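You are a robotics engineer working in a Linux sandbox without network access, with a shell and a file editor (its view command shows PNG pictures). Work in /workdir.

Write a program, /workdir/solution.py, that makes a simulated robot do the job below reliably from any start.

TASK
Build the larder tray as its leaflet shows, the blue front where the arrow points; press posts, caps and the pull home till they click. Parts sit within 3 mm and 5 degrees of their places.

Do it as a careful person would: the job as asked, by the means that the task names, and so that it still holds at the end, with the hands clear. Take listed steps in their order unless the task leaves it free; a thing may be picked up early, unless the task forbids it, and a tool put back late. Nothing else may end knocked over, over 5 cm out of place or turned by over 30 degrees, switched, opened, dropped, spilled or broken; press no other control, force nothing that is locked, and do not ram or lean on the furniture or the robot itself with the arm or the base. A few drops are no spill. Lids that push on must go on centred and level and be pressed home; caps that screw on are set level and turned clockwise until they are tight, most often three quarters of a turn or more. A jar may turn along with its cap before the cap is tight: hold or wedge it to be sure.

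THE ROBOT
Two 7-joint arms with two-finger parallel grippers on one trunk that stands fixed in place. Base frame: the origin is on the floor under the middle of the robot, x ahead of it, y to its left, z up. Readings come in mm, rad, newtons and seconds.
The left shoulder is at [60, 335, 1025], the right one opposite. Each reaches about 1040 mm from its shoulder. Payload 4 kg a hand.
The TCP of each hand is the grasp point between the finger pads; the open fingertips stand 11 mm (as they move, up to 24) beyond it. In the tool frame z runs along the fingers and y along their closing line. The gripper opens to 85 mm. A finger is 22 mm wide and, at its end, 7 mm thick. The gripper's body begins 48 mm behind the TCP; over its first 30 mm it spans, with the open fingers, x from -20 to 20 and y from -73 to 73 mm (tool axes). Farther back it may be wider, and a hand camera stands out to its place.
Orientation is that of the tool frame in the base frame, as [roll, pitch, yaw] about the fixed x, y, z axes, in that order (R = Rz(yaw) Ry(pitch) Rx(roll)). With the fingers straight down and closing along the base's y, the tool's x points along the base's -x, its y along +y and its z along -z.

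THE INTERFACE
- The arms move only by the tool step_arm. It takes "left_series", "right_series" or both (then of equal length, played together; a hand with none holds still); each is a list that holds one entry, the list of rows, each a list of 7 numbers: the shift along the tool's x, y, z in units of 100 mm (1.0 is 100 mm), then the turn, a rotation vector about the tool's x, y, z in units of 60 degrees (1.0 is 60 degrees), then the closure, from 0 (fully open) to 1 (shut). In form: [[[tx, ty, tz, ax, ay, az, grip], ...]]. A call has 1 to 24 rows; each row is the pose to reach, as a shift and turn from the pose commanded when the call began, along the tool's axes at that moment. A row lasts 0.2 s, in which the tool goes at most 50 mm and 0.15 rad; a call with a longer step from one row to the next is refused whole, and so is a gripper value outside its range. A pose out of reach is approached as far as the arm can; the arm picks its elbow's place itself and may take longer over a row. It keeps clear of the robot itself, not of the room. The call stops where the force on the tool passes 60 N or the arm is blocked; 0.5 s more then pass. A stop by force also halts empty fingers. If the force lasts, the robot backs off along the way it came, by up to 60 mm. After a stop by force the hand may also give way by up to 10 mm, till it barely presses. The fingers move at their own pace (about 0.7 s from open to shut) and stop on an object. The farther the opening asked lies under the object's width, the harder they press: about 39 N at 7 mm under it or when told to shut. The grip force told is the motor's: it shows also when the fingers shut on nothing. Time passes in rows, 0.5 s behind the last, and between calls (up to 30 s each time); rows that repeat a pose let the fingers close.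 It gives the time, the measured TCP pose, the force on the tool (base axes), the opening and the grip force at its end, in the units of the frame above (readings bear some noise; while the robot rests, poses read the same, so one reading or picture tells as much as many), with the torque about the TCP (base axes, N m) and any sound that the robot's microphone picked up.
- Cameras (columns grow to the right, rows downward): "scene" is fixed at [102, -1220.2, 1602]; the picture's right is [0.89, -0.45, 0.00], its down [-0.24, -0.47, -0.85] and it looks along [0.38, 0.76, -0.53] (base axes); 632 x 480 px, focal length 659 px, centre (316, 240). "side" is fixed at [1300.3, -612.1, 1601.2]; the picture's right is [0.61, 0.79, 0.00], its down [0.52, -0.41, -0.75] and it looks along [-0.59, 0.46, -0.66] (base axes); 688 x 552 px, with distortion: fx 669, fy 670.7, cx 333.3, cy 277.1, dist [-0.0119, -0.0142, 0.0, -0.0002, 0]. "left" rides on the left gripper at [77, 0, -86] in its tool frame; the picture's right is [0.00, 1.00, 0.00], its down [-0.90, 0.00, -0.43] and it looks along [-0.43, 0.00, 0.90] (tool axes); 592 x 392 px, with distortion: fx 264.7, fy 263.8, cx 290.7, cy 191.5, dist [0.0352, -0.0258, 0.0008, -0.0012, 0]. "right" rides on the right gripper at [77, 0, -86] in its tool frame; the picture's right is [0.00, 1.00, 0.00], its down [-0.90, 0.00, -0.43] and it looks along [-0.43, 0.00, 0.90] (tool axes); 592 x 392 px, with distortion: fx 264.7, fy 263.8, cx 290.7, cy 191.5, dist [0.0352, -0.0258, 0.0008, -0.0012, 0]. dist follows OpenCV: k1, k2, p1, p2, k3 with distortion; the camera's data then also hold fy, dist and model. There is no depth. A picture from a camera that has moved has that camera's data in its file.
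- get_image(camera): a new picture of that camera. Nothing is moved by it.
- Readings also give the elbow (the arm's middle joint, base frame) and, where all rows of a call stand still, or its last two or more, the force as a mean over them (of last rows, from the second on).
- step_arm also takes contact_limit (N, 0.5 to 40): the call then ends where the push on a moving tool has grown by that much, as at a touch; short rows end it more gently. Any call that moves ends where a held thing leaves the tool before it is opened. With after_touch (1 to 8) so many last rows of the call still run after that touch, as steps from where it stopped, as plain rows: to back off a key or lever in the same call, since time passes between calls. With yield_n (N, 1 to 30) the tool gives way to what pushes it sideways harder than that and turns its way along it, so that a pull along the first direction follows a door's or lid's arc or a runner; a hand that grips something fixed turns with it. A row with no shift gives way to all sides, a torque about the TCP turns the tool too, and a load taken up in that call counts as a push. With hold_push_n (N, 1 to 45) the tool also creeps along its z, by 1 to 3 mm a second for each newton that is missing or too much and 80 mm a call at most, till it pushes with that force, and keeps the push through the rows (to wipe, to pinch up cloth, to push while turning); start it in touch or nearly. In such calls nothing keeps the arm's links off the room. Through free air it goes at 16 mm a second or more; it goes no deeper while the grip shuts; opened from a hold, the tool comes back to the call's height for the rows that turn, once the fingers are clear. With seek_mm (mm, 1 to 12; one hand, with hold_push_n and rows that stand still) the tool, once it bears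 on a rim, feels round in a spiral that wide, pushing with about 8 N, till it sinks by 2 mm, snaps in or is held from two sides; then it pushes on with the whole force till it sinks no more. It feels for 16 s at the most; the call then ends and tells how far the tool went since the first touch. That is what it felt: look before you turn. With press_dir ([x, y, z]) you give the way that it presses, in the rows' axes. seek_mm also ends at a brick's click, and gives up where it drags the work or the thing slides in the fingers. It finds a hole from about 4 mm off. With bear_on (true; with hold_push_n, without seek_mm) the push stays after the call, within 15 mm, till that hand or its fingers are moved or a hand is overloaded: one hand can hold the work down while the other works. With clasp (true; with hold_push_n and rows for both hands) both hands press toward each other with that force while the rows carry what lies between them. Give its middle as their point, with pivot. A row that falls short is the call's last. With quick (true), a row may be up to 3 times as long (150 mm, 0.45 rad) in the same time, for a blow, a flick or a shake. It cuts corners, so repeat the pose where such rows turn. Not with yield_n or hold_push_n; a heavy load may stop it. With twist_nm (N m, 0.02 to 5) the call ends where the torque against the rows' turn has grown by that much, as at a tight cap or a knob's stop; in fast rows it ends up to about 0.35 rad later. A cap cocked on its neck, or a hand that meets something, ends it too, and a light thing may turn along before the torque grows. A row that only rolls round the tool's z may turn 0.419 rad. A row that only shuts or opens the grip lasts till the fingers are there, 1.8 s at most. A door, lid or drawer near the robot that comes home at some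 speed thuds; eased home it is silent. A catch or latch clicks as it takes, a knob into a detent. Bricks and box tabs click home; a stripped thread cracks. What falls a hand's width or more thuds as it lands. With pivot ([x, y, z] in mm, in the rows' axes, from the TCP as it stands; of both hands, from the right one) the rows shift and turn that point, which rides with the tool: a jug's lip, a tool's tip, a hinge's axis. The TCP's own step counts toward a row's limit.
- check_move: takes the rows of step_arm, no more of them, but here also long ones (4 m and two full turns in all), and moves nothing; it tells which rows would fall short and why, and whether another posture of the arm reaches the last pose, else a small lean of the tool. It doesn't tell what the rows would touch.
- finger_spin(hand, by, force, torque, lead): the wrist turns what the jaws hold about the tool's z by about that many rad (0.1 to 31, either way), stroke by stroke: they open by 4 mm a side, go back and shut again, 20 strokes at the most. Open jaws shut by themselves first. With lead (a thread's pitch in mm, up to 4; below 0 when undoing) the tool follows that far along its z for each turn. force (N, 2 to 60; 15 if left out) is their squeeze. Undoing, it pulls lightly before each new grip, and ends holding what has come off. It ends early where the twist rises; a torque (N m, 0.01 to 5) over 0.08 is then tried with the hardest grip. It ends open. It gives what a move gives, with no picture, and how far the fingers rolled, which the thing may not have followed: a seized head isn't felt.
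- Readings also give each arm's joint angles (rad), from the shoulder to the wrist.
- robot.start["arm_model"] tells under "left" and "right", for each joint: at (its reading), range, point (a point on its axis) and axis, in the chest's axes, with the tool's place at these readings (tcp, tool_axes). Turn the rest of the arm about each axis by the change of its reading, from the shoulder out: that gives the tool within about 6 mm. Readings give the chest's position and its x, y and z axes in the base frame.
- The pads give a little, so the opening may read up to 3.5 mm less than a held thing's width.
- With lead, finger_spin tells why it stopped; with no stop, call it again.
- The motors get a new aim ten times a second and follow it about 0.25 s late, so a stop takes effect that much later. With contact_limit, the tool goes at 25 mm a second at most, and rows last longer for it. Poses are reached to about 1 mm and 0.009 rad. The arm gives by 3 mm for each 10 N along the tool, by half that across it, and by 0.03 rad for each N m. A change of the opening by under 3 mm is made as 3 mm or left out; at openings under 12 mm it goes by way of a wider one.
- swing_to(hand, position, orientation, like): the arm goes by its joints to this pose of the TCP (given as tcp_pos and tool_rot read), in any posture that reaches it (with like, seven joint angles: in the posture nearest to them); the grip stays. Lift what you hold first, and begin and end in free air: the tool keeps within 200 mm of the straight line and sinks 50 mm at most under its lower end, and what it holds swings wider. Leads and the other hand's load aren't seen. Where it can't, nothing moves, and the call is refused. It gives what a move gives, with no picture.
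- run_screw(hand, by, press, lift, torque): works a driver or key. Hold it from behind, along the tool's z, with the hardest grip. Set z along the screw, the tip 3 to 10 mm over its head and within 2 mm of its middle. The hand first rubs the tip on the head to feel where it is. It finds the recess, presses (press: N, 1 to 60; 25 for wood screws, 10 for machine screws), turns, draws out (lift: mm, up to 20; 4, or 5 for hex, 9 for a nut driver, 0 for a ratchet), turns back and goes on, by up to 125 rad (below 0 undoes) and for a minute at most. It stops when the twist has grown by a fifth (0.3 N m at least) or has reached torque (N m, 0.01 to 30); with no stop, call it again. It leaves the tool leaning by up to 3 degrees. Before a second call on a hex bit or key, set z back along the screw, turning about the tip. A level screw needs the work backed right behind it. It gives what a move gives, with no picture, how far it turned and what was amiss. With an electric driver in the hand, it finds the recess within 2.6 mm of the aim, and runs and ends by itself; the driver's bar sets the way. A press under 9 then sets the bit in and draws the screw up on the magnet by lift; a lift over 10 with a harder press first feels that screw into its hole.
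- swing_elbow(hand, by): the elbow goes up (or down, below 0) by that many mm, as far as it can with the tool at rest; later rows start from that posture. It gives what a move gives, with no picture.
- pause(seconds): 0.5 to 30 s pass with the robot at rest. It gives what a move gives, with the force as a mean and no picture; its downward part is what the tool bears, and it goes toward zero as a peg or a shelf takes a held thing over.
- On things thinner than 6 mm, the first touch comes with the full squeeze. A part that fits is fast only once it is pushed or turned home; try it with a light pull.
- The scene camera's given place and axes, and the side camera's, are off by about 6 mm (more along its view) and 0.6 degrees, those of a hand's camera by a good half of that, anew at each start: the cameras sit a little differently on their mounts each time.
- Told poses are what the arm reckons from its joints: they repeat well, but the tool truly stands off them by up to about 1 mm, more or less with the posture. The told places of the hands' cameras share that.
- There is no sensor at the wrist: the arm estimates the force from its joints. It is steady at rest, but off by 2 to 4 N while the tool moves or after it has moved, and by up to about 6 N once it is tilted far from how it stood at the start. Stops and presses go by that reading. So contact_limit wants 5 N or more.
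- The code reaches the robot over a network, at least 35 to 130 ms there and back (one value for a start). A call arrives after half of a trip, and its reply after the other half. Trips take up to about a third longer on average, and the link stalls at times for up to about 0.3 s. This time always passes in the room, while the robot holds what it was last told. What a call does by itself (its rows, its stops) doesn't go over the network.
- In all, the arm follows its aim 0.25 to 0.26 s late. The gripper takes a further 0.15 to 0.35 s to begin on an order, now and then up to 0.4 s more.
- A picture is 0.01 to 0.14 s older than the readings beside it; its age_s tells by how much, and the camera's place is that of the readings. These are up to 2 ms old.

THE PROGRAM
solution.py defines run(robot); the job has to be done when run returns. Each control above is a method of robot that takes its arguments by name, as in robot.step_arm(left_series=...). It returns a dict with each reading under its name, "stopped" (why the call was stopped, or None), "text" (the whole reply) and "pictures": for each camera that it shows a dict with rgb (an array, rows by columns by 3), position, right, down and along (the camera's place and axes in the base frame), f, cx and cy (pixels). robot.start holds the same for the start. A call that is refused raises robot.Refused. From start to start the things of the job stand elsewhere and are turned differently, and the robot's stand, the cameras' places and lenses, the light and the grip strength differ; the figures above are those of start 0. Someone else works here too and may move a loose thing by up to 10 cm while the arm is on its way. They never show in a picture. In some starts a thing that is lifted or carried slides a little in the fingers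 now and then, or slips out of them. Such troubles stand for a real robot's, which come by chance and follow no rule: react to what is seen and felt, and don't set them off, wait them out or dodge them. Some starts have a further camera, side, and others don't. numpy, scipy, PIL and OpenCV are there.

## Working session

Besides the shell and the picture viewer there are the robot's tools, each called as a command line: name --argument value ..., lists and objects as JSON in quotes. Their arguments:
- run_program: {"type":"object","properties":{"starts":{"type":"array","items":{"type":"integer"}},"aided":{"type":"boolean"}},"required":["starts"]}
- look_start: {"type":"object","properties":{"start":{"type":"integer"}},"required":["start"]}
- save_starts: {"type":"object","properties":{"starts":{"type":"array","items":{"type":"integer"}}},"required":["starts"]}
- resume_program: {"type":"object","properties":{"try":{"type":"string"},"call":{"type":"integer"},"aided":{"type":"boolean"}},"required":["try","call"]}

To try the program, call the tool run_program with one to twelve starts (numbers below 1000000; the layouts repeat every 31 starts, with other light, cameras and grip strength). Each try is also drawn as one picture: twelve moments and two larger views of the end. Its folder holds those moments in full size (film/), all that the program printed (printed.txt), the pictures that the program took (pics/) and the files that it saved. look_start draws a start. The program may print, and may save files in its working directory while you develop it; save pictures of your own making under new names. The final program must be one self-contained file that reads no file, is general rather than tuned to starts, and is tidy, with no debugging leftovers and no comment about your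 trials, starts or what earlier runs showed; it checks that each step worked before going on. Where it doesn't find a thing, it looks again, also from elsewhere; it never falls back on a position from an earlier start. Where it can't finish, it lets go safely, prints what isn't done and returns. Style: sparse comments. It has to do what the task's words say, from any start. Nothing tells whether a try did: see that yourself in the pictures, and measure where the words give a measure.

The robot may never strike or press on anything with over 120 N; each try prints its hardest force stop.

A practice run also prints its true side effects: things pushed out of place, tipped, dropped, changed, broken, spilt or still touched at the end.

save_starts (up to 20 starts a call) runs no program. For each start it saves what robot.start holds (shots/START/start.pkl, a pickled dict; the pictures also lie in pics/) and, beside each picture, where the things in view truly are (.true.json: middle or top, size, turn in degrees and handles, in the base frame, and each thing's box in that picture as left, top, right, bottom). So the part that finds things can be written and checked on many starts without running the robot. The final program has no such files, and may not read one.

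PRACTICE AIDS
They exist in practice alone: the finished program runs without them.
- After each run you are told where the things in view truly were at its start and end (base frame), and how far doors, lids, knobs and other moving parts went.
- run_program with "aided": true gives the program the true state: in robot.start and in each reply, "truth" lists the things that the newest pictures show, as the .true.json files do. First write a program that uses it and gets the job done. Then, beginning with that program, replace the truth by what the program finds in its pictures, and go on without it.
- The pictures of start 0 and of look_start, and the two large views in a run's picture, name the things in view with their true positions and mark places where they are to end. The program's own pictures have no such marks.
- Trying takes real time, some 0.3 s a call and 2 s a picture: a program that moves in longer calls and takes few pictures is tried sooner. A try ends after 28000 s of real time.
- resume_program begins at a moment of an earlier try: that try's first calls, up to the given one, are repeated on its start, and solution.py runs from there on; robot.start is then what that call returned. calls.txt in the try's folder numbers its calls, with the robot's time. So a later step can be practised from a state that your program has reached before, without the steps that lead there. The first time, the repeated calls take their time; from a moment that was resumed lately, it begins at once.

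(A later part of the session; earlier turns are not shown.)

```bash
cd /workdir; cat w/src/c_arm.py; cat w/src/z_dev.py | head -190; cat w/mk.sh; cat w/sheet2.py; ls runs/050_start2017/pics | sed -n '1,6p;700,706p'; sed -n '780,800p' runs/050_start2017/calls.txt
```

```text
# ---------------------------------------------------------------- the arms

UPPER_ARM, FOREARM, HAND, REACH = 420.8, 314.4, 309.5, 728
SHOULDER_STIFFNESS = 6e5    # N mm / rad
PARK_JOINTS = [0, 0.12, 0, 1.92, 0, 0.66, 0]


def tip(opening):
    """How far the fingertips stand beyond the TCP."""
    return math.sqrt(57.5 ** 2 - (opening / 2 - 5.7) ** 2) - 33


@functools.lru_cache(None)
def hand_solids(opening):
    """The hand's boxes in the tool frame; the last one holds the camera."""
    h, t = opening / 2, tip(opening)
    swing = math.acos((h - 5.7) / 57.5) - 56.8 * DEG
    solids = []
    for s in SIGNS:
        knuckle, joint = (0, s * (30.6 + 31.7 * math.cos(swing)), 31.7 * math.sin(swing) - 83.5), (0, s * (h + 25.5), t - 49)
        solids += [boxes((-11, 11, s * h, s * (h + 8), t - 38, t)),
                   beam((0, s * (h + 7), t - 4), joint, 9, 6), beam(joint, knuckle, 14, 7),
                   beam((0, s * (h + 7.5), t - 38), (0, s * 13, -78), 20, 7), beam(knuckle, (0, s * 30, -84), 8, 9)]
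    return np.concatenate(solids + [boxes(
        (-20, 20, -43, 43, -100, -48), (-39, 39, -27, 27, -200, -85), (-27, 27, -39, 39, -200, -85),
        (-46, 46, -46, 46, -350, -200), (30, 76, -47, 47, -168, -138), (35, 103, -14, 14, -118, -79))])


def upward(tool):
    """The way up in the plane of the finger pads."""
    return unit([0, 0, 1] - tool[Z, Y] * tool[:3, Y])


def shifted(tool, way, distance):
    return at(*distance * way) @ tool


def aimed(target, distance, orientation):
    """Tool pose that shows the target a little above the picture's middle, clear of the fingers."""
    return at(*(target - apply(orientation @ CAMERA, [0, -0.1 * distance, distance]))) @ orientation


class Link:
    """Calls the robot's controls and listens for a part that clicks home or pops off again."""

    def __init__(self, robot):
        self.robot, self.start, self.clicked = robot, robot.start, False

    def __call__(self, control, **arguments):
        try:
            reply = getattr(self.robot, control)(**arguments)
        except self.robot.Refused as refusal:
            raise Setback(f'{control} was refused: {refusal}') from None
        for sound in re.findall('snap|click|pop', ' '.join(re.findall('heard:.*', reply['text']))):
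            self.clicked = sound != 'pop'
        return reply


class Arm:
    def __init__(self, robot, name):
        self.robot, self.name = robot, name
        self.side = 1 if name == 'left' else -1
        self.chest, self.model = at(*robot.start['chest position']), robot.start['arm_model'][name]
        self.shoulder = apply(self.chest, [*self.model['point'][0][:2], self.model['point'][1][2]])
        self.park = at(self.shoulder[0] + 420, self.shoulder[1] + 160 * self.side, self.shoulder[2] + 20) @ lean(25)
        self.eye = np.zeros_like(EYE_SPREAD)
        self.closure = 0.0
        self.load = self.hold = self.grip = None    # the held part, its measured pose in the tool frame, the planned grip
        self.read(robot.start)
        self.aim = self.pose
        self.mount = apply(inv(self.told), robot.start['pictures'][name]['position'])

    def read(self, reply):
        self.told = at(*reply[f'{self.name}_tcp_pos'])
        self.told[:3, :3] = Rotation.from_euler('xyz', reply[f'{self.name}_tool_rot']).as_matrix()
        self.opening = float(np.clip(reply[f'{self.name}_opening'], 0, 85))
        self.joints = np.array(reply[f'{self.name}_joint angles'])
        self.elbow = np.array(reply[f'{self.name}_elbow'])
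        self.skew = rigid(self.jacobian(self.told) @ self.eye[ZEROS])    # of the true tool against the told one
        self.pose = self.told @ self.skew
        if self.load:
            self.load.pose = self.pose @ self.hold

    def jacobian(self, frame):
        """How a frame on the hand shifts and turns with each joint, in its own axes."""
        link, columns = inv(frame) @ self.chest, []
        for angle, point, axis in zip(self.joints - self.model['at'], self.model['point'], np.array(self.model['axis'])):
            columns.append([*np.cross(apply(link, point), link[:3, :3] @ axis), *link[:3, :3] @ axis])
            link = link @ about(at(*point), rigid(np.r_[0, 0, 0, angle * axis]))
        return np.transpose(columns)

    def hand(self, tool=None, opening=None):
        return (self.pose if tool is None else tool) @ hand_solids(round(self.opening if opening is None else opening))

    def body(self, tool):
        held = [tool @ self.hold @ self.load.kind.solids] if self.load else []
        return np.concatenate([self.hand(tool), *held])

    def links(self, tool=None):
        """Boxes of the upper arm and forearm, as they stand or as they would for a tool pose."""
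        elbow = self.elbow if tool is None else self.elbow_for(tool)
        wrist = apply(self.pose if tool is None else tool, [0, 0, -HAND])
        return np.concatenate([beam(self.shoulder, elbow, 55, 55), beam(elbow, wrist, 50, 50)])

    def whole(self, tool):
        return np.concatenate([self.body(tool), self.links(tool)])

    def stretch(self, tool):
        return tool[:3, 3] - HAND * tool[:3, 2] - self.shoulder

    def elbow_for(self, tool):
        line = self.stretch(tool)
        length = min(norm(line), REACH)
        line /= norm(line)
        up = np.array([0, 0, 1]) - line[Z] * line
        out = (UPPER_ARM ** 2 - FOREARM ** 2 + length ** 2) / (2 * length)
        return self.shoulder + out * line + math.sqrt(max(0, UPPER_ARM ** 2 - out ** 2)) * up / norm(up)

    def reaches(self, tool):
        return 290 < norm(self.stretch(tool)) <= REACH

    def strain(self, tool):
        """How far the wrist must bend upward, bend in all, and twist, in degrees."""
        line = self.stretch(tool)
        fore = (self.shoulder + line - self.elbow_for(tool)) / FOREARM
        hinge = np.array([-line[Y], line[X], 0]) / math.hypot(line[X], line[Y])
        local = np.array([np.cross(fore, hinge), -hinge, fore]) @ tool[:3, :3]
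        return (math.asin(np.clip(local[0, 2], -1, 1)) / DEG, math.acos(np.clip(local[2, 2], -1, 1)) / DEG,
                abs(math.atan2(local[1, 0] - local[0, 1], local[0, 0] + local[1, 1])) / DEG)

    def easy(self, tool):
        return self.reaches(tool) and not self.excess(tool, (50, 108, 125))

    def excess(self, tool, limits):
        return max(0, norm(self.stretch(tool)) - REACH) + np.maximum(0, np.subtract(self.strain(tool), limits)).sum()

    def effort(self, tool):
        raised, _, twist = self.strain(tool)
        slant = math.acos(np.clip(-tool[Z, Z], -1, 1)) / DEG
        return 0.15 * max(0, raised + 10) + 0.15 * max(0, twist - 45) + 0.8 * max(0, slant - 52)

    def drawn_in(self, tool):
        """The pose, shifted level towards the shoulder as far as needed to be in reach."""
        line = self.stretch(tool)
        excess = max(0, 1 - math.sqrt(max(0, REACH ** 2 - line[Z] ** 2)) / math.hypot(line[X], line[Y]))
        return at(*-excess * line[:2]) @ tool

    def sunk(self, tool, force):
        """The pose to aim at for a downward push at this one: the arm gives way about its shoulder."""
        x, y = tool[:2, 3] - self.shoulder[:2]
        frame = at(*self.shoulder) @ turn(Z, math.atan2(y, x) / DEG)
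        return about(frame, turn(Y, force * math.hypot(x, y) / SHOULDER_STIFFNESS / DEG)) @ tool

    def series(self, poses):
        shifts = [between(self.aim @ inv(self.skew), pose @ inv(self.skew)) for pose in poses]
        rows = [[*map(float, shift / spread(100, 100, 100, 60, 60, 60)), self.closure] for shift in shifts]
        return {f'{self.name}_series': [rows]}

    def can_follow(self, poses, alone=False):
        text = self.robot('check_move', **self.series(poses[::-math.ceil(len(poses) / 24)][::-1]))['text']
        if alone and 'meet the other arm' in text:
            return True
        shortfalls = re.findall(r'short by ([\d.]+) mm and ([\d.]+) rad', text)
        return 'at its end' not in text and all(float(mm) < 3 and float(rad) < 0.02 for mm, rad in shortfalls)

    def tangled(self):
        return self.joints[5] < 0 or (abs(self.joints[[2, 4, 6]]) > [1.3, 1.1, 2.2]).any()

    def move(self, *poses, speed=40, rest=1, touching=False, **options):
        """Goes through the poses in straight lines. Returns True if a contact limit ended the move."""
        rows = [row for a, b in zip((self.aim, *poses), poses) for row in steps(a, b, speed, 8.2)]
        rows += rows[-1:] * rest
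        while rows:
            chunk, skew = rows[:24], self.skew
            reply = self.robot('step_arm', **self.series(chunk), **options)
            self.read(reply)
            end, *rows = [row @ inv(skew) @ self.skew for row in rows[len(chunk) - 1:]]
            short = 'out of reach' in reply['text'] and apart(self.pose, end)[0] > 1.5
            self.aim = self.pose if reply['stopped'] or short else end
            if self.load and (self.opening < 1.5 or 'left the tool' in reply['text']):
                name, self.load = self.load.name, None
                raise Setback(f'{name} slipped out of the fingers')
            if reply['stopped'] and 'contact_limit' in options:
                return True
            if reply['stopped'] or short:
                raise Setback(f'the {self.name} arm was stopped ({reply["stopped"] or "out of reach"})')
        if rest and not touching:
            # The robot's own aim is not told: follow it through the readings, averaging out joint friction.
            distance, angle = apart(self.aim, self.pose)
            self.aim = self.aim @ rigid(between(self.aim, self.pose) * (1 if distance > 1.5 or angle > 0.5 else 0.4))
        return False

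    def jaws(self, opening):
        self.closure = float(np.clip(1 - opening / 85, 0, 1))
        self.move(self.aim, rest=0)
        if abs(self.opening - opening) > 3:
            self.move(self.aim, rest=2, touching=True)

    def take(self, part, grip):
        """Shuts the jaws on the part; tells whether they hold it."""
        self.jaws(0)
        if -3.5 < self.opening - grip.width < 1.5 + 0.4 * abs(grip.roll):
            self.load, self.hold, self.grip = part, inv(grip.pose), grip
            part.pose = self.pose @ self.hold
        else:
            self.jaws(grip.opening)
        return bool(self.load)

    def let_go(self, way=None):
        self.load = None
        self.jaws(self.opening + 9.5)
        self.move(self.drawn_in(shifted(self.aim, upward(self.aim) if way is None else way, 50)), speed=15)

    def swing_home(self):
        """Tells whether the robot found a way to the plain posture."""
        orientation = Rotation.from_matrix(self.park[:3, :3]).as_euler('xyz')
        try:
            self.read(self.robot('swing_to', hand=self.name, position=self.park[:3, 3].tolist(),
                                 orientation=orientation.tolist(), like=PARK_JOINTS))
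        except Setback:
            return False
        self.aim = self.pose
        return True


# ======================= dev harness =======================
import pickle, os, time, json, traceback
np.set_printoptions(precision=2, suppress=True, linewidth=200)
LOG = open('log.txt', 'w')
def log(*a): print(*a, file=LOG, flush=True)
def say(*a): log(*a); print(*a, flush=True)
class Spy:
    def __init__(s, robot):
        s.r, s.start, s.Refused, s.n, s.truth, s.t = robot, robot.start, robot.Refused, 0, robot.start.get('truth'), robot.start['t']
        s.log = open('moves.txt', 'w'); s.busy = 0
    def __getattr__(s, name):
        f = getattr(s.r, name)
        def call(**kw):
            t0 = time.time(); r = f(**kw); s.busy += time.time() - t0; s.n += 1; s.truth = r.get('truth', s.truth); s.t = r.get('t', s.t)
            ex = ' | '.join(l for l in r['text'].split('\n') if not l.startswith(('left_', 'right_', 'chest', 't:', 'head pan')) and 'joints allow' not in l and l.strip()) if name != 'get_image' else ''
            if name == 'check_move':
                if 'every row' not in r['text']: log(f'   [{s.n}] check: {r["text"][:300]}')
                return r
            for h in ('left', 'right'):
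                if h + '_series' in kw or kw.get('hand') == h:
                    print(s.n, s.t, name, h[0], len(kw.get(h + '_series', [[]])[0]), 'p', r[h + '_tcp_pos'], 'f', r[h + '_ft_force'], 'w', r[h + '_opening'], r[h + '_finger_force'], 'q', np.array(r[h + '_joint angles']), 'e', np.round(r[h + '_elbow']).astype(int), ex[:300], file=s.log, flush=True)
            if ex and 'stops so far' not in ex[:14]: (log if ex == 'heard: snap' else say)(f'   [{s.n}] {ex[:200]}')
            return r
        return call
def true_of(part):
    if not SPY.truth or part.pose is None: return ''
    c = part.centre; t = min(SPY.truth, key=lambda t: norm(c - t['centre']))
    return f"true{np.array(t['centre']) - c} yaw {t['yaw']} tilt {t.get('tilt')}" if norm(c - t['centre']) < 25 else ''
NPIC = [0]
_adjust = adjust
LAST = {}; SH = []
def adjust(*a, **k):
    r = _adjust(*a, **k); LAST.update(r); SH.append(round(list(r.values())[-1], 2)); return r
def dump(job, views, things, tag):
    ims = []
    for v in views:
        im = cv2.resize(v.image.astype(np.uint8), None, fx=2, fy=2, interpolation=cv2.INTER_CUBIC)
        for th in things:
            if th.pose is None: continue
            P, _ = v.visible(th, job.solids(th))
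            if len(P):
                for u in v.project(apply(th.pose, P)): cv2.circle(im, (int(round(u[0] * 2 + .5)), int(round(u[1] * 2 + .5))), 1, (255, 0, 0) if th is things[0] else (0, 255, 0), -1)
        ims.append(im)
    cv2.imwrite(f'v{SPY.n:04d}_{tag}.jpg'.replace(' ', ''), (np.hstack(ims) if len(ims) < 3 else cv2.resize(np.vstack([np.hstack((ims + [ims[0] * 0] * 2)[i:i + 3]) for i in range(0, len(ims), 3)]), None, fx=.6, fy=.6, interpolation=cv2.INTER_AREA))[..., ::-1], [cv2.IMWRITE_JPEG_QUALITY, 85])
def snapshot(job):
    return {'things': [(t.pose, t.seat, t.done) for t in [job.base, job.fixtures, *job.parts]],
            'arms': [(a.eye, a.aim, a.closure, job.parts.index(a.load) if a.load else None, a.hold) for a in job.arms], 'grips': [a.grip and (a.grip.cost, a.grip.pose, a.grip.patch, a.grip.roll, a.grip.width, a.grip.opening) for a in job.arms], 'handled': job.handled and job.parts.index(job.handled)}
def restore(job, S):
    for t, v in zip([job.base, job.fixtures, *job.parts], S['things']): t.pose, t.done = v[0], v[2]
    for t, v in zip(job.parts, S['things'][2:]): t.seat = v[1]
    if CFG.get('relay'): job.lay_out(job.board[Z, 3])
    for a, v in zip(job.arms, S['arms']):
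        a.eye, a.aim, a.closure, k, a.hold = v; a.load = None if k is None else job.parts[k]
    for a, g in zip(job.arms, S.get('grips', [None] * 2)): a.grip = g and Grip(*g)
_look = Job.look
def look(self, arm):
    v = _look(self, arm)
    pickle.dump({'pic': v.lens, 'arm': arm.name, 'hands': v.hands, 'tool': arm.pose, 'state': snapshot(self), 'truth': SPY.truth}, open(f'p{SPY.n:04d}.pkl', 'wb'))
    return v
Job.look = look
_lay = Job.lay_out
def lay_out(self, height):
    if self.handled: say(f'  tray moved[{SPY.n}]', between(self.board, self.base.pose) / spread(1, 1, 1, 1, 1, 1))
    _lay(self, height)
Job.lay_out = lay_out
_fit = Job.fit
def fit(self, views, part, *a, **k):
    before = part.pose; ok = _fit(self, views, part, *a, **k)
    seat = min((self.base.pose @ g for _, g in self.seats(part)), key=lambda s: apart(s, part.pose)[1]); U = spread(1, 1, 1, 1, 1, 1)
    e = between(seat, part.pose) / U
    m = between(before, part.pose) / U
    (say if norm(m[:3]) > 4.5 or norm(m[3:]) > 3 or LAST.get(part, 0) < 0.6 else log)(f'  fit[{SPY.n}] t={SPY.t:.0f} {part.name} q={LAST.get(part, 0):.2f}/{LAST.get(self.base, 0):.2f} moved{between(before, part.pose) / U}', f'seat{e}' if norm(e[:2]) < 30 else '', true_of(part))
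    dump(self, views, [part, *self.tray()[0]], part.name)
    return ok
Job.fit = fit
def planner(name):
    f = getattr(Job, name)
    def plan(self, part, *a):
        t = time.time(); P = f(self, part, *a); out = say if name == 'rescue' else log
        if P:
            g = P.grip; tool = part.pose @ g.approach
            out(f'  {name} {part.name}: {P.arm.name} cost {P.cost:.0f}/{g.cost:.0f} w {g.width:.0f}/{g.opening:.0f} roll {g.roll:.0f} dir {tool[:3, 2]} patch {(g.patch[:3, 3] - part.kind.middle).round()} strain {np.array(P.arm.strain(tool)).round()} drag {P.drag} ({time.time() - t:.0f}s)')
        else: out(f'  {name} {part.name}: none')
        return P
    setattr(Job, name, plan)
planner('plan'); planner('rescue')
_settle = Job.settle
def settle(self, views, part):
    rough = part.pose; SH.clear(); ok = _settle(self, views, part); B = inv(self.base.pose); U = spread(1, 1, 1, 1, 1, 1)
    r = sum(c.rate((part.pose @ at(*part.kind.middle))[None], .5) for c in CL[-len(views):]).ravel()
    say(f'  settle[{SPY.n}] {part.name} {ok:.2f} shares {np.array(SH[2::2])} odds {r[0] / r[2]:.2f} at {apply(B, part.centre).round()} up {part.pose[Z, :3]} gap {gap(part.solids, self.solids(part)):.1f} moved {norm(part.centre - apply(rough, part.kind.middle)):.0f} {true_of(part)}')
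    dump(self, views, [part], 'settle'); pickle.dump((self.parts.index(part), part.pose, ok), open(f'f{SPY.n:04d}.pkl', 'wb'))
    return ok
Job.settle = settle
CL = []
_guess = guess_part
def guess_part(clues, *a):
    CL[:] = clues; pose = _guess(clues, *a); r = sum(c.rate((pose @ at(*clues[0].kind.middle))[None], .5) for c in clues).ravel()
    log(f'  guess[{SPY.n}] {apply(inv(a[0]) @ pose, clues[0].kind.middle).round()} {r.round()}'); return pose
_hand_over = Job.hand_over
def hand_over(self, giver, goals):
    keep(self, 'hand-over'); taker, goal = _hand_over(self, giver, goals); g = taker.grip
    say(f'  handed[{SPY.n}] to {taker.name} w {g.width:.0f} cost {g.cost:.0f} goal {goal is not None}'); return taker, goal
Job.hand_over = hand_over
_measure = Job.measure
def measure(self, arm, afresh=False):
    before = arm.hold; _measure(self, arm, afresh)
    if traceback.extract_stack()[-2].name == 'hand_over':
        part = arm.load; pose = part.pose; slide(list(self.last_view.values()), part, self.solids(part)); d = between(pose, part.pose)[0]; part.pose = pose
        say(f'  meeting[{SPY.n}] {part.name} q={LAST.get(part, 0):.2f} change {np.array(apart(before, arm.hold))} slide would be {d:.0f} {true_of(part)}')
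Job.measure = measure
_place = Job.place
def place(self, arm, goal, gates):
    part = arm.load; drops = CFG.get('drop', {}).get(part.name)
    if drops and len(gates) == len(part.kind.gates) and norm(goal[:2, 3] - part.seat[:2, 3]) < 1:
        share = drops.pop(0); end = over_seat(arm, part.kind, self.base.pose @ goal, arm.hold, gates[0] + HOVER)
        if part.kind in (CAP, PULL) and share > 0:
            way = []; self.try_travel = lambda a, g: way.append(g); self.skirt(arm, end); del self.try_travel
            start = arm.aim; poses = []
            for g in way + [end]: poses += self.route(arm, g) or []; arm.aim = poses[-1]
            arm.aim = start
        else: poses = self.route(arm, end)
        n = max(1, round(abs(share) * len(poses)))
        if n > 1: arm.move(*poses[:n - 1], speed=48, rest=0)
        arm.closure = float(np.clip(1 - (arm.opening + 25) / 85, 0, 1)); arm.load = None
        rows = poses[n - 1:n + 2]; arm.move(*rows, speed=48, rest=2); part.pose = arm.pose @ arm.hold
        raise Setback(f'{part.name} dropped on purpose at {n}/{len(poses)}')
    _place(self, arm, goal, gates)
Job.place = place
_locate = Job.locate_cap
def locate_cap(self, spot):
    n = SPY.n; pose = _locate(self, spot); B = inv(self.base.pose); q = [v for k, v in LAST.items() if k.name == 'cap'][-1:]
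    (say if pose is None else log)(f'  cap[{n}-{SPY.n}] spot {apply(B, spot).round()} q {np.array(q)}', None if pose is None else f'{apply(B @ pose, [0, 0, 6])} up {pose[:3, 2]} {true_of(Thing("c", CAP, pose=pose))}')
    return pose
Job.locate_cap = locate_cap
def keep(job, tag):
    pickle.dump(snapshot(job), open(f's{SPY.n:04d}.pkl', 'wb')); log(f'== {tag} call {SPY.n} t={SPY.t} real={time.time() - T0:.0f} robot={SPY.busy:.0f}')
_mount = Job.mount
class Halt(BaseException): pass
def mount(self, part):
    if part.done or part.name in CFG.get('skip', []): part.done = part.done or None; return
    if CFG.pop('recover', 0): self.handled = part; raise Setback('resumed after a setback')
    keep(self, part.name)
    if part.name == CFG.get('stop'): raise Halt
    _mount(self, part)
Job.mount = mount
_recover = Job.recover
def recover(self):
    keep(self, 'setback')
    if CFG.get('halt') and not any(w in WHY[0] for w in ('purpose', 'resumed', 'slipped', 'drawn clear')):
        CFG['halt'] -= 1
        if not CFG['halt']: raise Halt
    _recover(self)
Job.recover = recover
WHY = ['']
def _init(self, *a):
    Exception.__init__(self, *a); WHY[0] = a[0]; log('  setback at call', SPY.n); log(*a, ' < '.join(f.name for f in traceback.extract_stack()[-2:-9:-1]))
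Setback.__init__ = _init
_build = Job.build
def build(self):
    try:
        if SPY.start['t'] > 0:
            calibrate(self)
            for part in self.parts: self.persist(functools.partial(self.mount, part))
        else: _build(self)
    except Setback: raise
    except Exception: say(traceback.format_exc()[-900:]); raise
Job.build = build
_calibrate = Job.calibrate
def calibrate(job):
    if SPY.start['t'] > 0:
        restore(job, pickle.load(open(CFG['state'], 'rb'))); SPY.n = CFG.get('n') or int(CFG['state'][-8:-4])
        if CFG.get('fresh'):
            for a in job.arms: a.read(SPY.start); a.aim = a.pose; a.closure = 1 - a.opening / 85
        P = pickle.load(open('/workdir/shots/0/start.pkl', 'rb'))['pictures']
        for a in job.arms: job.last_view[a] = View(a, P[a.name], None)
        Job.sort_panels = Job.clear_caps = lambda s: None
    else:
        _calibrate(job); log(job.base.pose[:3, 3], heading(job.base.pose), [a.eye[:3] for a in job.arms])
Job.calibrate = calibrate
_run = run
def run(robot):
    global SPY, T0
    T0 = time.time(); SPY = Spy(robot)
    if SPY.start['t'] > 0: SPY.start = {**SPY.start, 'pictures': {h: robot.get_image(camera=h)['pictures'][h] for h in ('left', 'right')}}
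    try: _run(SPY)
    except Halt: say('halted')
    say('end', SPY.n, round(time.time() - T0))
#!/bin/bash
# usage: mk.sh 'python dict'
cd /workdir/w; (cat src/[a-y]_*.py; echo "CFG = ${1:-{\}}"; cat src/z_dev.py) > ../solution.py; python3 -m py_compile ../solution.py
import sys,glob,os,cv2,numpy as np
run,out,cols,scale=sys.argv[1],sys.argv[2],int(sys.argv[3]),float(sys.argv[4])
ims=[]
for n in sys.argv[5:]:
    f=glob.glob(f'/workdir/runs/{run}/pics/{int(n):03d}_*.png')[0]
    im=cv2.resize(cv2.imread(f),(int(592*scale),int(392*scale)),interpolation=cv2.INTER_AREA); cv2.putText(im,os.path.basename(f)[:-4],(5,16),0,0.5,(0,255,255),2); ims.append(im)
while len(ims)%cols: ims.append(np.zeros_like(ims[0]))
cv2.imwrite(out,np.vstack([np.hstack(ims[i:i+cols]) for i in range(0,len(ims),cols)]))
000_left.json
000_left.png
000_right.json
000_right.png
000_scene.json
000_scene.png
2061_left.png
206_left.json
206_left.png
207_right.json
207_right.png
211_left.json
211_left.png
780 1095.8 s get_image
781 1096.7 s check_move
782 1099.8 s step_arm
783 1101.3 s step_arm
784 1101.5 s check_move
785 1104.4 s step_arm
786 1104.5 s get_image
787 1104.8 s check_move
788 1105.8 s step_arm
789 1107.8 s step_arm
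790 1109.2 s step_arm
791 1110.4 s step_arm
792 1112.3 s step_arm
793 1112.4 s check_move
794 1114.0 s step_arm
795 1114.1 s check_move
796 1116.4 s step_arm
797 1117.2 s check_move
798 1122.4 s step_arm
799 1122.5 s get_image
800 1122.6 s get_image
```

View /workdir/w/z.png

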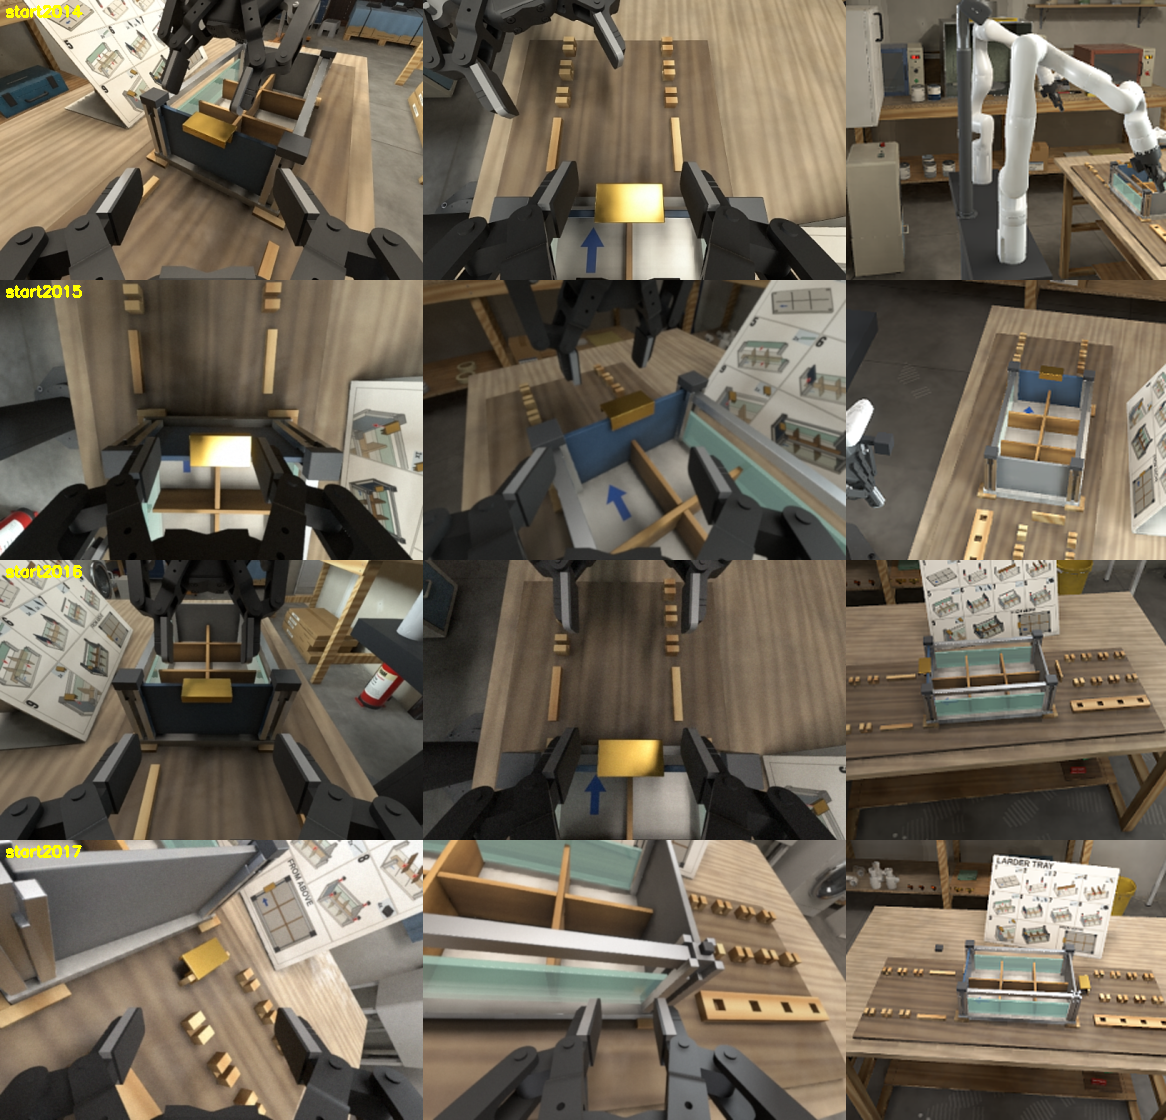

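```bash
cd /workdir; ls runs/050_start2017/pics | grep png | sed 's/.png//' | sort -n | tr '\n' ' ' | fold -w 220; echo; grep -n get_image runs/050_start2017/calls.txt | awk '{print NR":"$1}' | sed -n '170,260p' | sed 's/:[0-9]*:/:/' | tr '\n' ' '
```

```text
000_left 000_right 000_scene 009_left 013_left 016_left 020_left 023_left 027_left 032_left 035_left 038_left 046_right 050_right 053_right 057_right 060_right 065_right 068_right 071_right 079_right 083_right 086_right 
089_right 093_right 099_right 102_right 105_right 113_right 116_right 120_right 125_right 129_right 132_right 141_left 153_left 154_right 158_left 160_right 164_left 165_right 184_right 197_left 198_right 201_left 202_ri
ght 206_left 207_right 211_left 212_right 228_right 240_left 241_right 245_left 246_right 250_left 251_right 274_right 286_left 287_right 292_left 293_right 297_left 298_right 322_left 334_left 335_right 338_left 339_rig
ht 343_left 344_right 348_left 349_right 357_right 370_left 371_right 373_left 374_right 378_left 379_right 383_left 384_right 387_left 388_right 392_left 393_right 399_right 411_left 412_right 414_right 416_left 417_rig
ht 421_left 422_right 425_left 426_right 429_left 430_right 435_left 436_right 438_left 439_right 443_left 444_right 456_left 468_left 469_right 473_left 474_right 476_right 480_left 481_right 485_left 486_right 492_left
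 504_left 505_right 507_left 508_right 512_left 513_right 516_left 517_right 521_left 522_right 530_right 543_left 544_right 548_left 549_right 552_left 553_right 557_left 558_right 565_right 576_left 577_right 581_left 
582_right 585_left 586_right 590_left 591_right 598_right 609_left 610_right 614_left 615_right 619_left 620_right 629_left 641_left 642_right 646_left 647_right 652_left 653_right 660_left 673_left 674_right 676_left 67
7_right 679_right 681_left 682_right 687_left 688_right 692_left 693_right 699_left 702_left 705_left 710_left 713_left 716_left 722_right 725_right 728_right 731_right 736_right 739_right 744_left 747_left 750_left 754_
left 768_left 769_right 771_left 772_right 774_right 778_left 779_right 783_left 784_right 798_right 801_right 804_right 807_right 813_right 816_right 822_left 825_left 828_left 831_left 834_left 840_right 853_left 854_r
ight 856_left 857_right 862_left 863_right 867_left 868_right 883_right 888_right 891_right 894_right 899_right 902_right 908_left 911_left 914_left 917_left 920_left 926_right 937_left 938_right 942_left 943_right 947_l
eft 948_right 952_left 953_right 968_right 971_right 974_right 977_right 982_right 985_right 990_left 993_left 996_left 1001_right 1004_right 1007_right 1011_right 1014_right 1017_right 1022_right 1025_right 1028_right 1
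031_right 1034_right 1037_right 1040_right 1044_right 1047_right 1050_right 1053_right 1056_right 1059_right 1062_right 1065_right 1068_right 1071_right 1074_right 1077_right 1080_right 1084_right 1087_right 1090_right 1
095_left 1098_left 1101_left 1104_left 1107_left 1110_left 1117_left 1120_left 1123_left 1126_left 1129_left 1132_left 1135_left 1138_left 1141_left 1144_left 1147_left 1150_left 1161_right 1167_right 1172_right 1181_rig
ht 1184_right 1187_right 1190_right 1193_right 1196_right 1199_right 1202_right 1205_right 1211_right 1214_right 1219_right 1222_right 1228_left 1231_left 1234_left 1239_right 1242_right 1245_right 1248_right 1251_right 
1254_right 1260_right 1263_right 1266_right 1269_right 1272_right 1275_right 1279_right 1282_right 1285_right 1288_right 1291_right 1294_right 1300_right 1303_right 1306_right 1309_right 1312_right 1315_right 1318_right 
1321_right 1324_right 1328_right 1331_right 1336_left 1339_left 1342_left 1345_left 1348_left 1351_left 1354_left 1357_left 1360_left 1363_left 1366_left 1369_left 1373_left 1376_left 1379_left 1385_left 1388_left 1391_l
eft 1397_right 1401_right 1404_right 1407_right 1410_right 1413_right 1416_right 1420_right 1423_right 1426_right 1429_right 1434_right 1437_right 1442_left 1445_left 1448_left 1453_right 1456_right 1459_right 1462_right
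 1465_right 1468_right 1473_right 1475_right 1478_right 1481_right 1484_right 1487_right 1490_right 1494_right 1497_right 1500_right 1503_right 1506_right 1509_right 1514_right 1517_right 1520_right 1523_right 1526_right
 1529_right 1532_right 1535_right 1538_right 1541_right 1544_right 1547_right 1552_left 1555_left 1559_left 1562_left 1565_left 1568_left 1571_left 1574_left 1577_left 1582_left 1585_left 1588_left 1591_left 1594_left 15
97_left 1600_left 1603_left 1606_left 1613_right 1623_right 1626_right 1629_right 1632_right 1635_right 1638_right 1641_right 1644_right 1647_right 1653_right 1656_right 1661_right 1664_right 1669_left 1674_left 1677_lef
t 1682_right 1685_right 1688_right 1691_right 1694_right 1697_right 1704_right 1707_right 1710_right 1713_right 1716_right 1719_right 1722_right 1725_right 1728_right 1731_right 1734_right 1737_right 1744_right 1749_righ
t 1758_right 1761_right 1764_right 1767_right 1770_right 1773_right 1776_right 1779_right 1782_right 1785_right 1790_right 1793_right 1798_left 1801_left 1804_left 1807_left 1810_left 1815_right 1818_right 1821_right 182
4_right 1827_right 1830_right 1835_right 1838_right 1841_right 1845_right 1848_right 1851_right 1854_right 1857_right 1860_right 1863_right 1866_right 1869_right 1872_right 1875_right 1878_right 1881_right 1884_right 188
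7_right 1890_right 1893_right 1896_right 1899_right 1902_right 1907_left 1910_left 1913_left 1916_left 1919_left 1922_left 1926_left 1929_left 1932_left 1937_left 1940_left 1943_left 1946_left 1949_left 1952_left 1955_le
ft 1958_left 1961_left 1967_right 1971_right 1980_right 1983_right 1986_right 1989_right 1992_right 1995_right 1999_right 2002_right 2005_right 2008_right 2014_right 2019_left 2022_left 2025_left 2028_left 2031_left 2036
_right 2039_right 2042_right 2045_right 2048_right 2051_right 2061_left 
170:659 171:662 172:665 173:670 174:673 175:676 176:679 177:684 178:687 179:692 180:695 181:698 182:702 183:715 184:716 185:718 186:719 187:721 188:725 189:726 190:730 191:731 192:745 193:748 194:751 195:754 196:759 197:762 198:768 199:771 200:774 201:777 202:780 203:786 204:799 205:800 206:802 207:803 208:807 209:808 210:812 211:813 212:828 213:833 214:836 215:839 216:844 217:847 218:852 219:855 220:858 221:861 222:864 223:870 224:881 225:882 226:886 227:887 228:891 229:892 230:896 231:897 232:911 233:914 234:917 235:920 236:925 237:928 238:933 239:936 240:939 241:944 242:947 243:950 244:953 245:956 246:959 247:964 248:967 249:970 250:973 251:976 252:979 253:982 254:985 255:988 256:991 257:994 258:997 259:1000 260:1003 
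```

```bash
cd /workdir; python3 w/sheet2.py 050_start2017 w/z.png 4 0.66 699 702 705 710 713 716 722 725 728 731 736 739 744 747 750 754; python3 w/sheet2.py 050_start2017 w/z2.png 4 0.66 768 769 771 772 774 778 779 783 784 798 801 804 807 813 816 822
```

```text
(no output)
```

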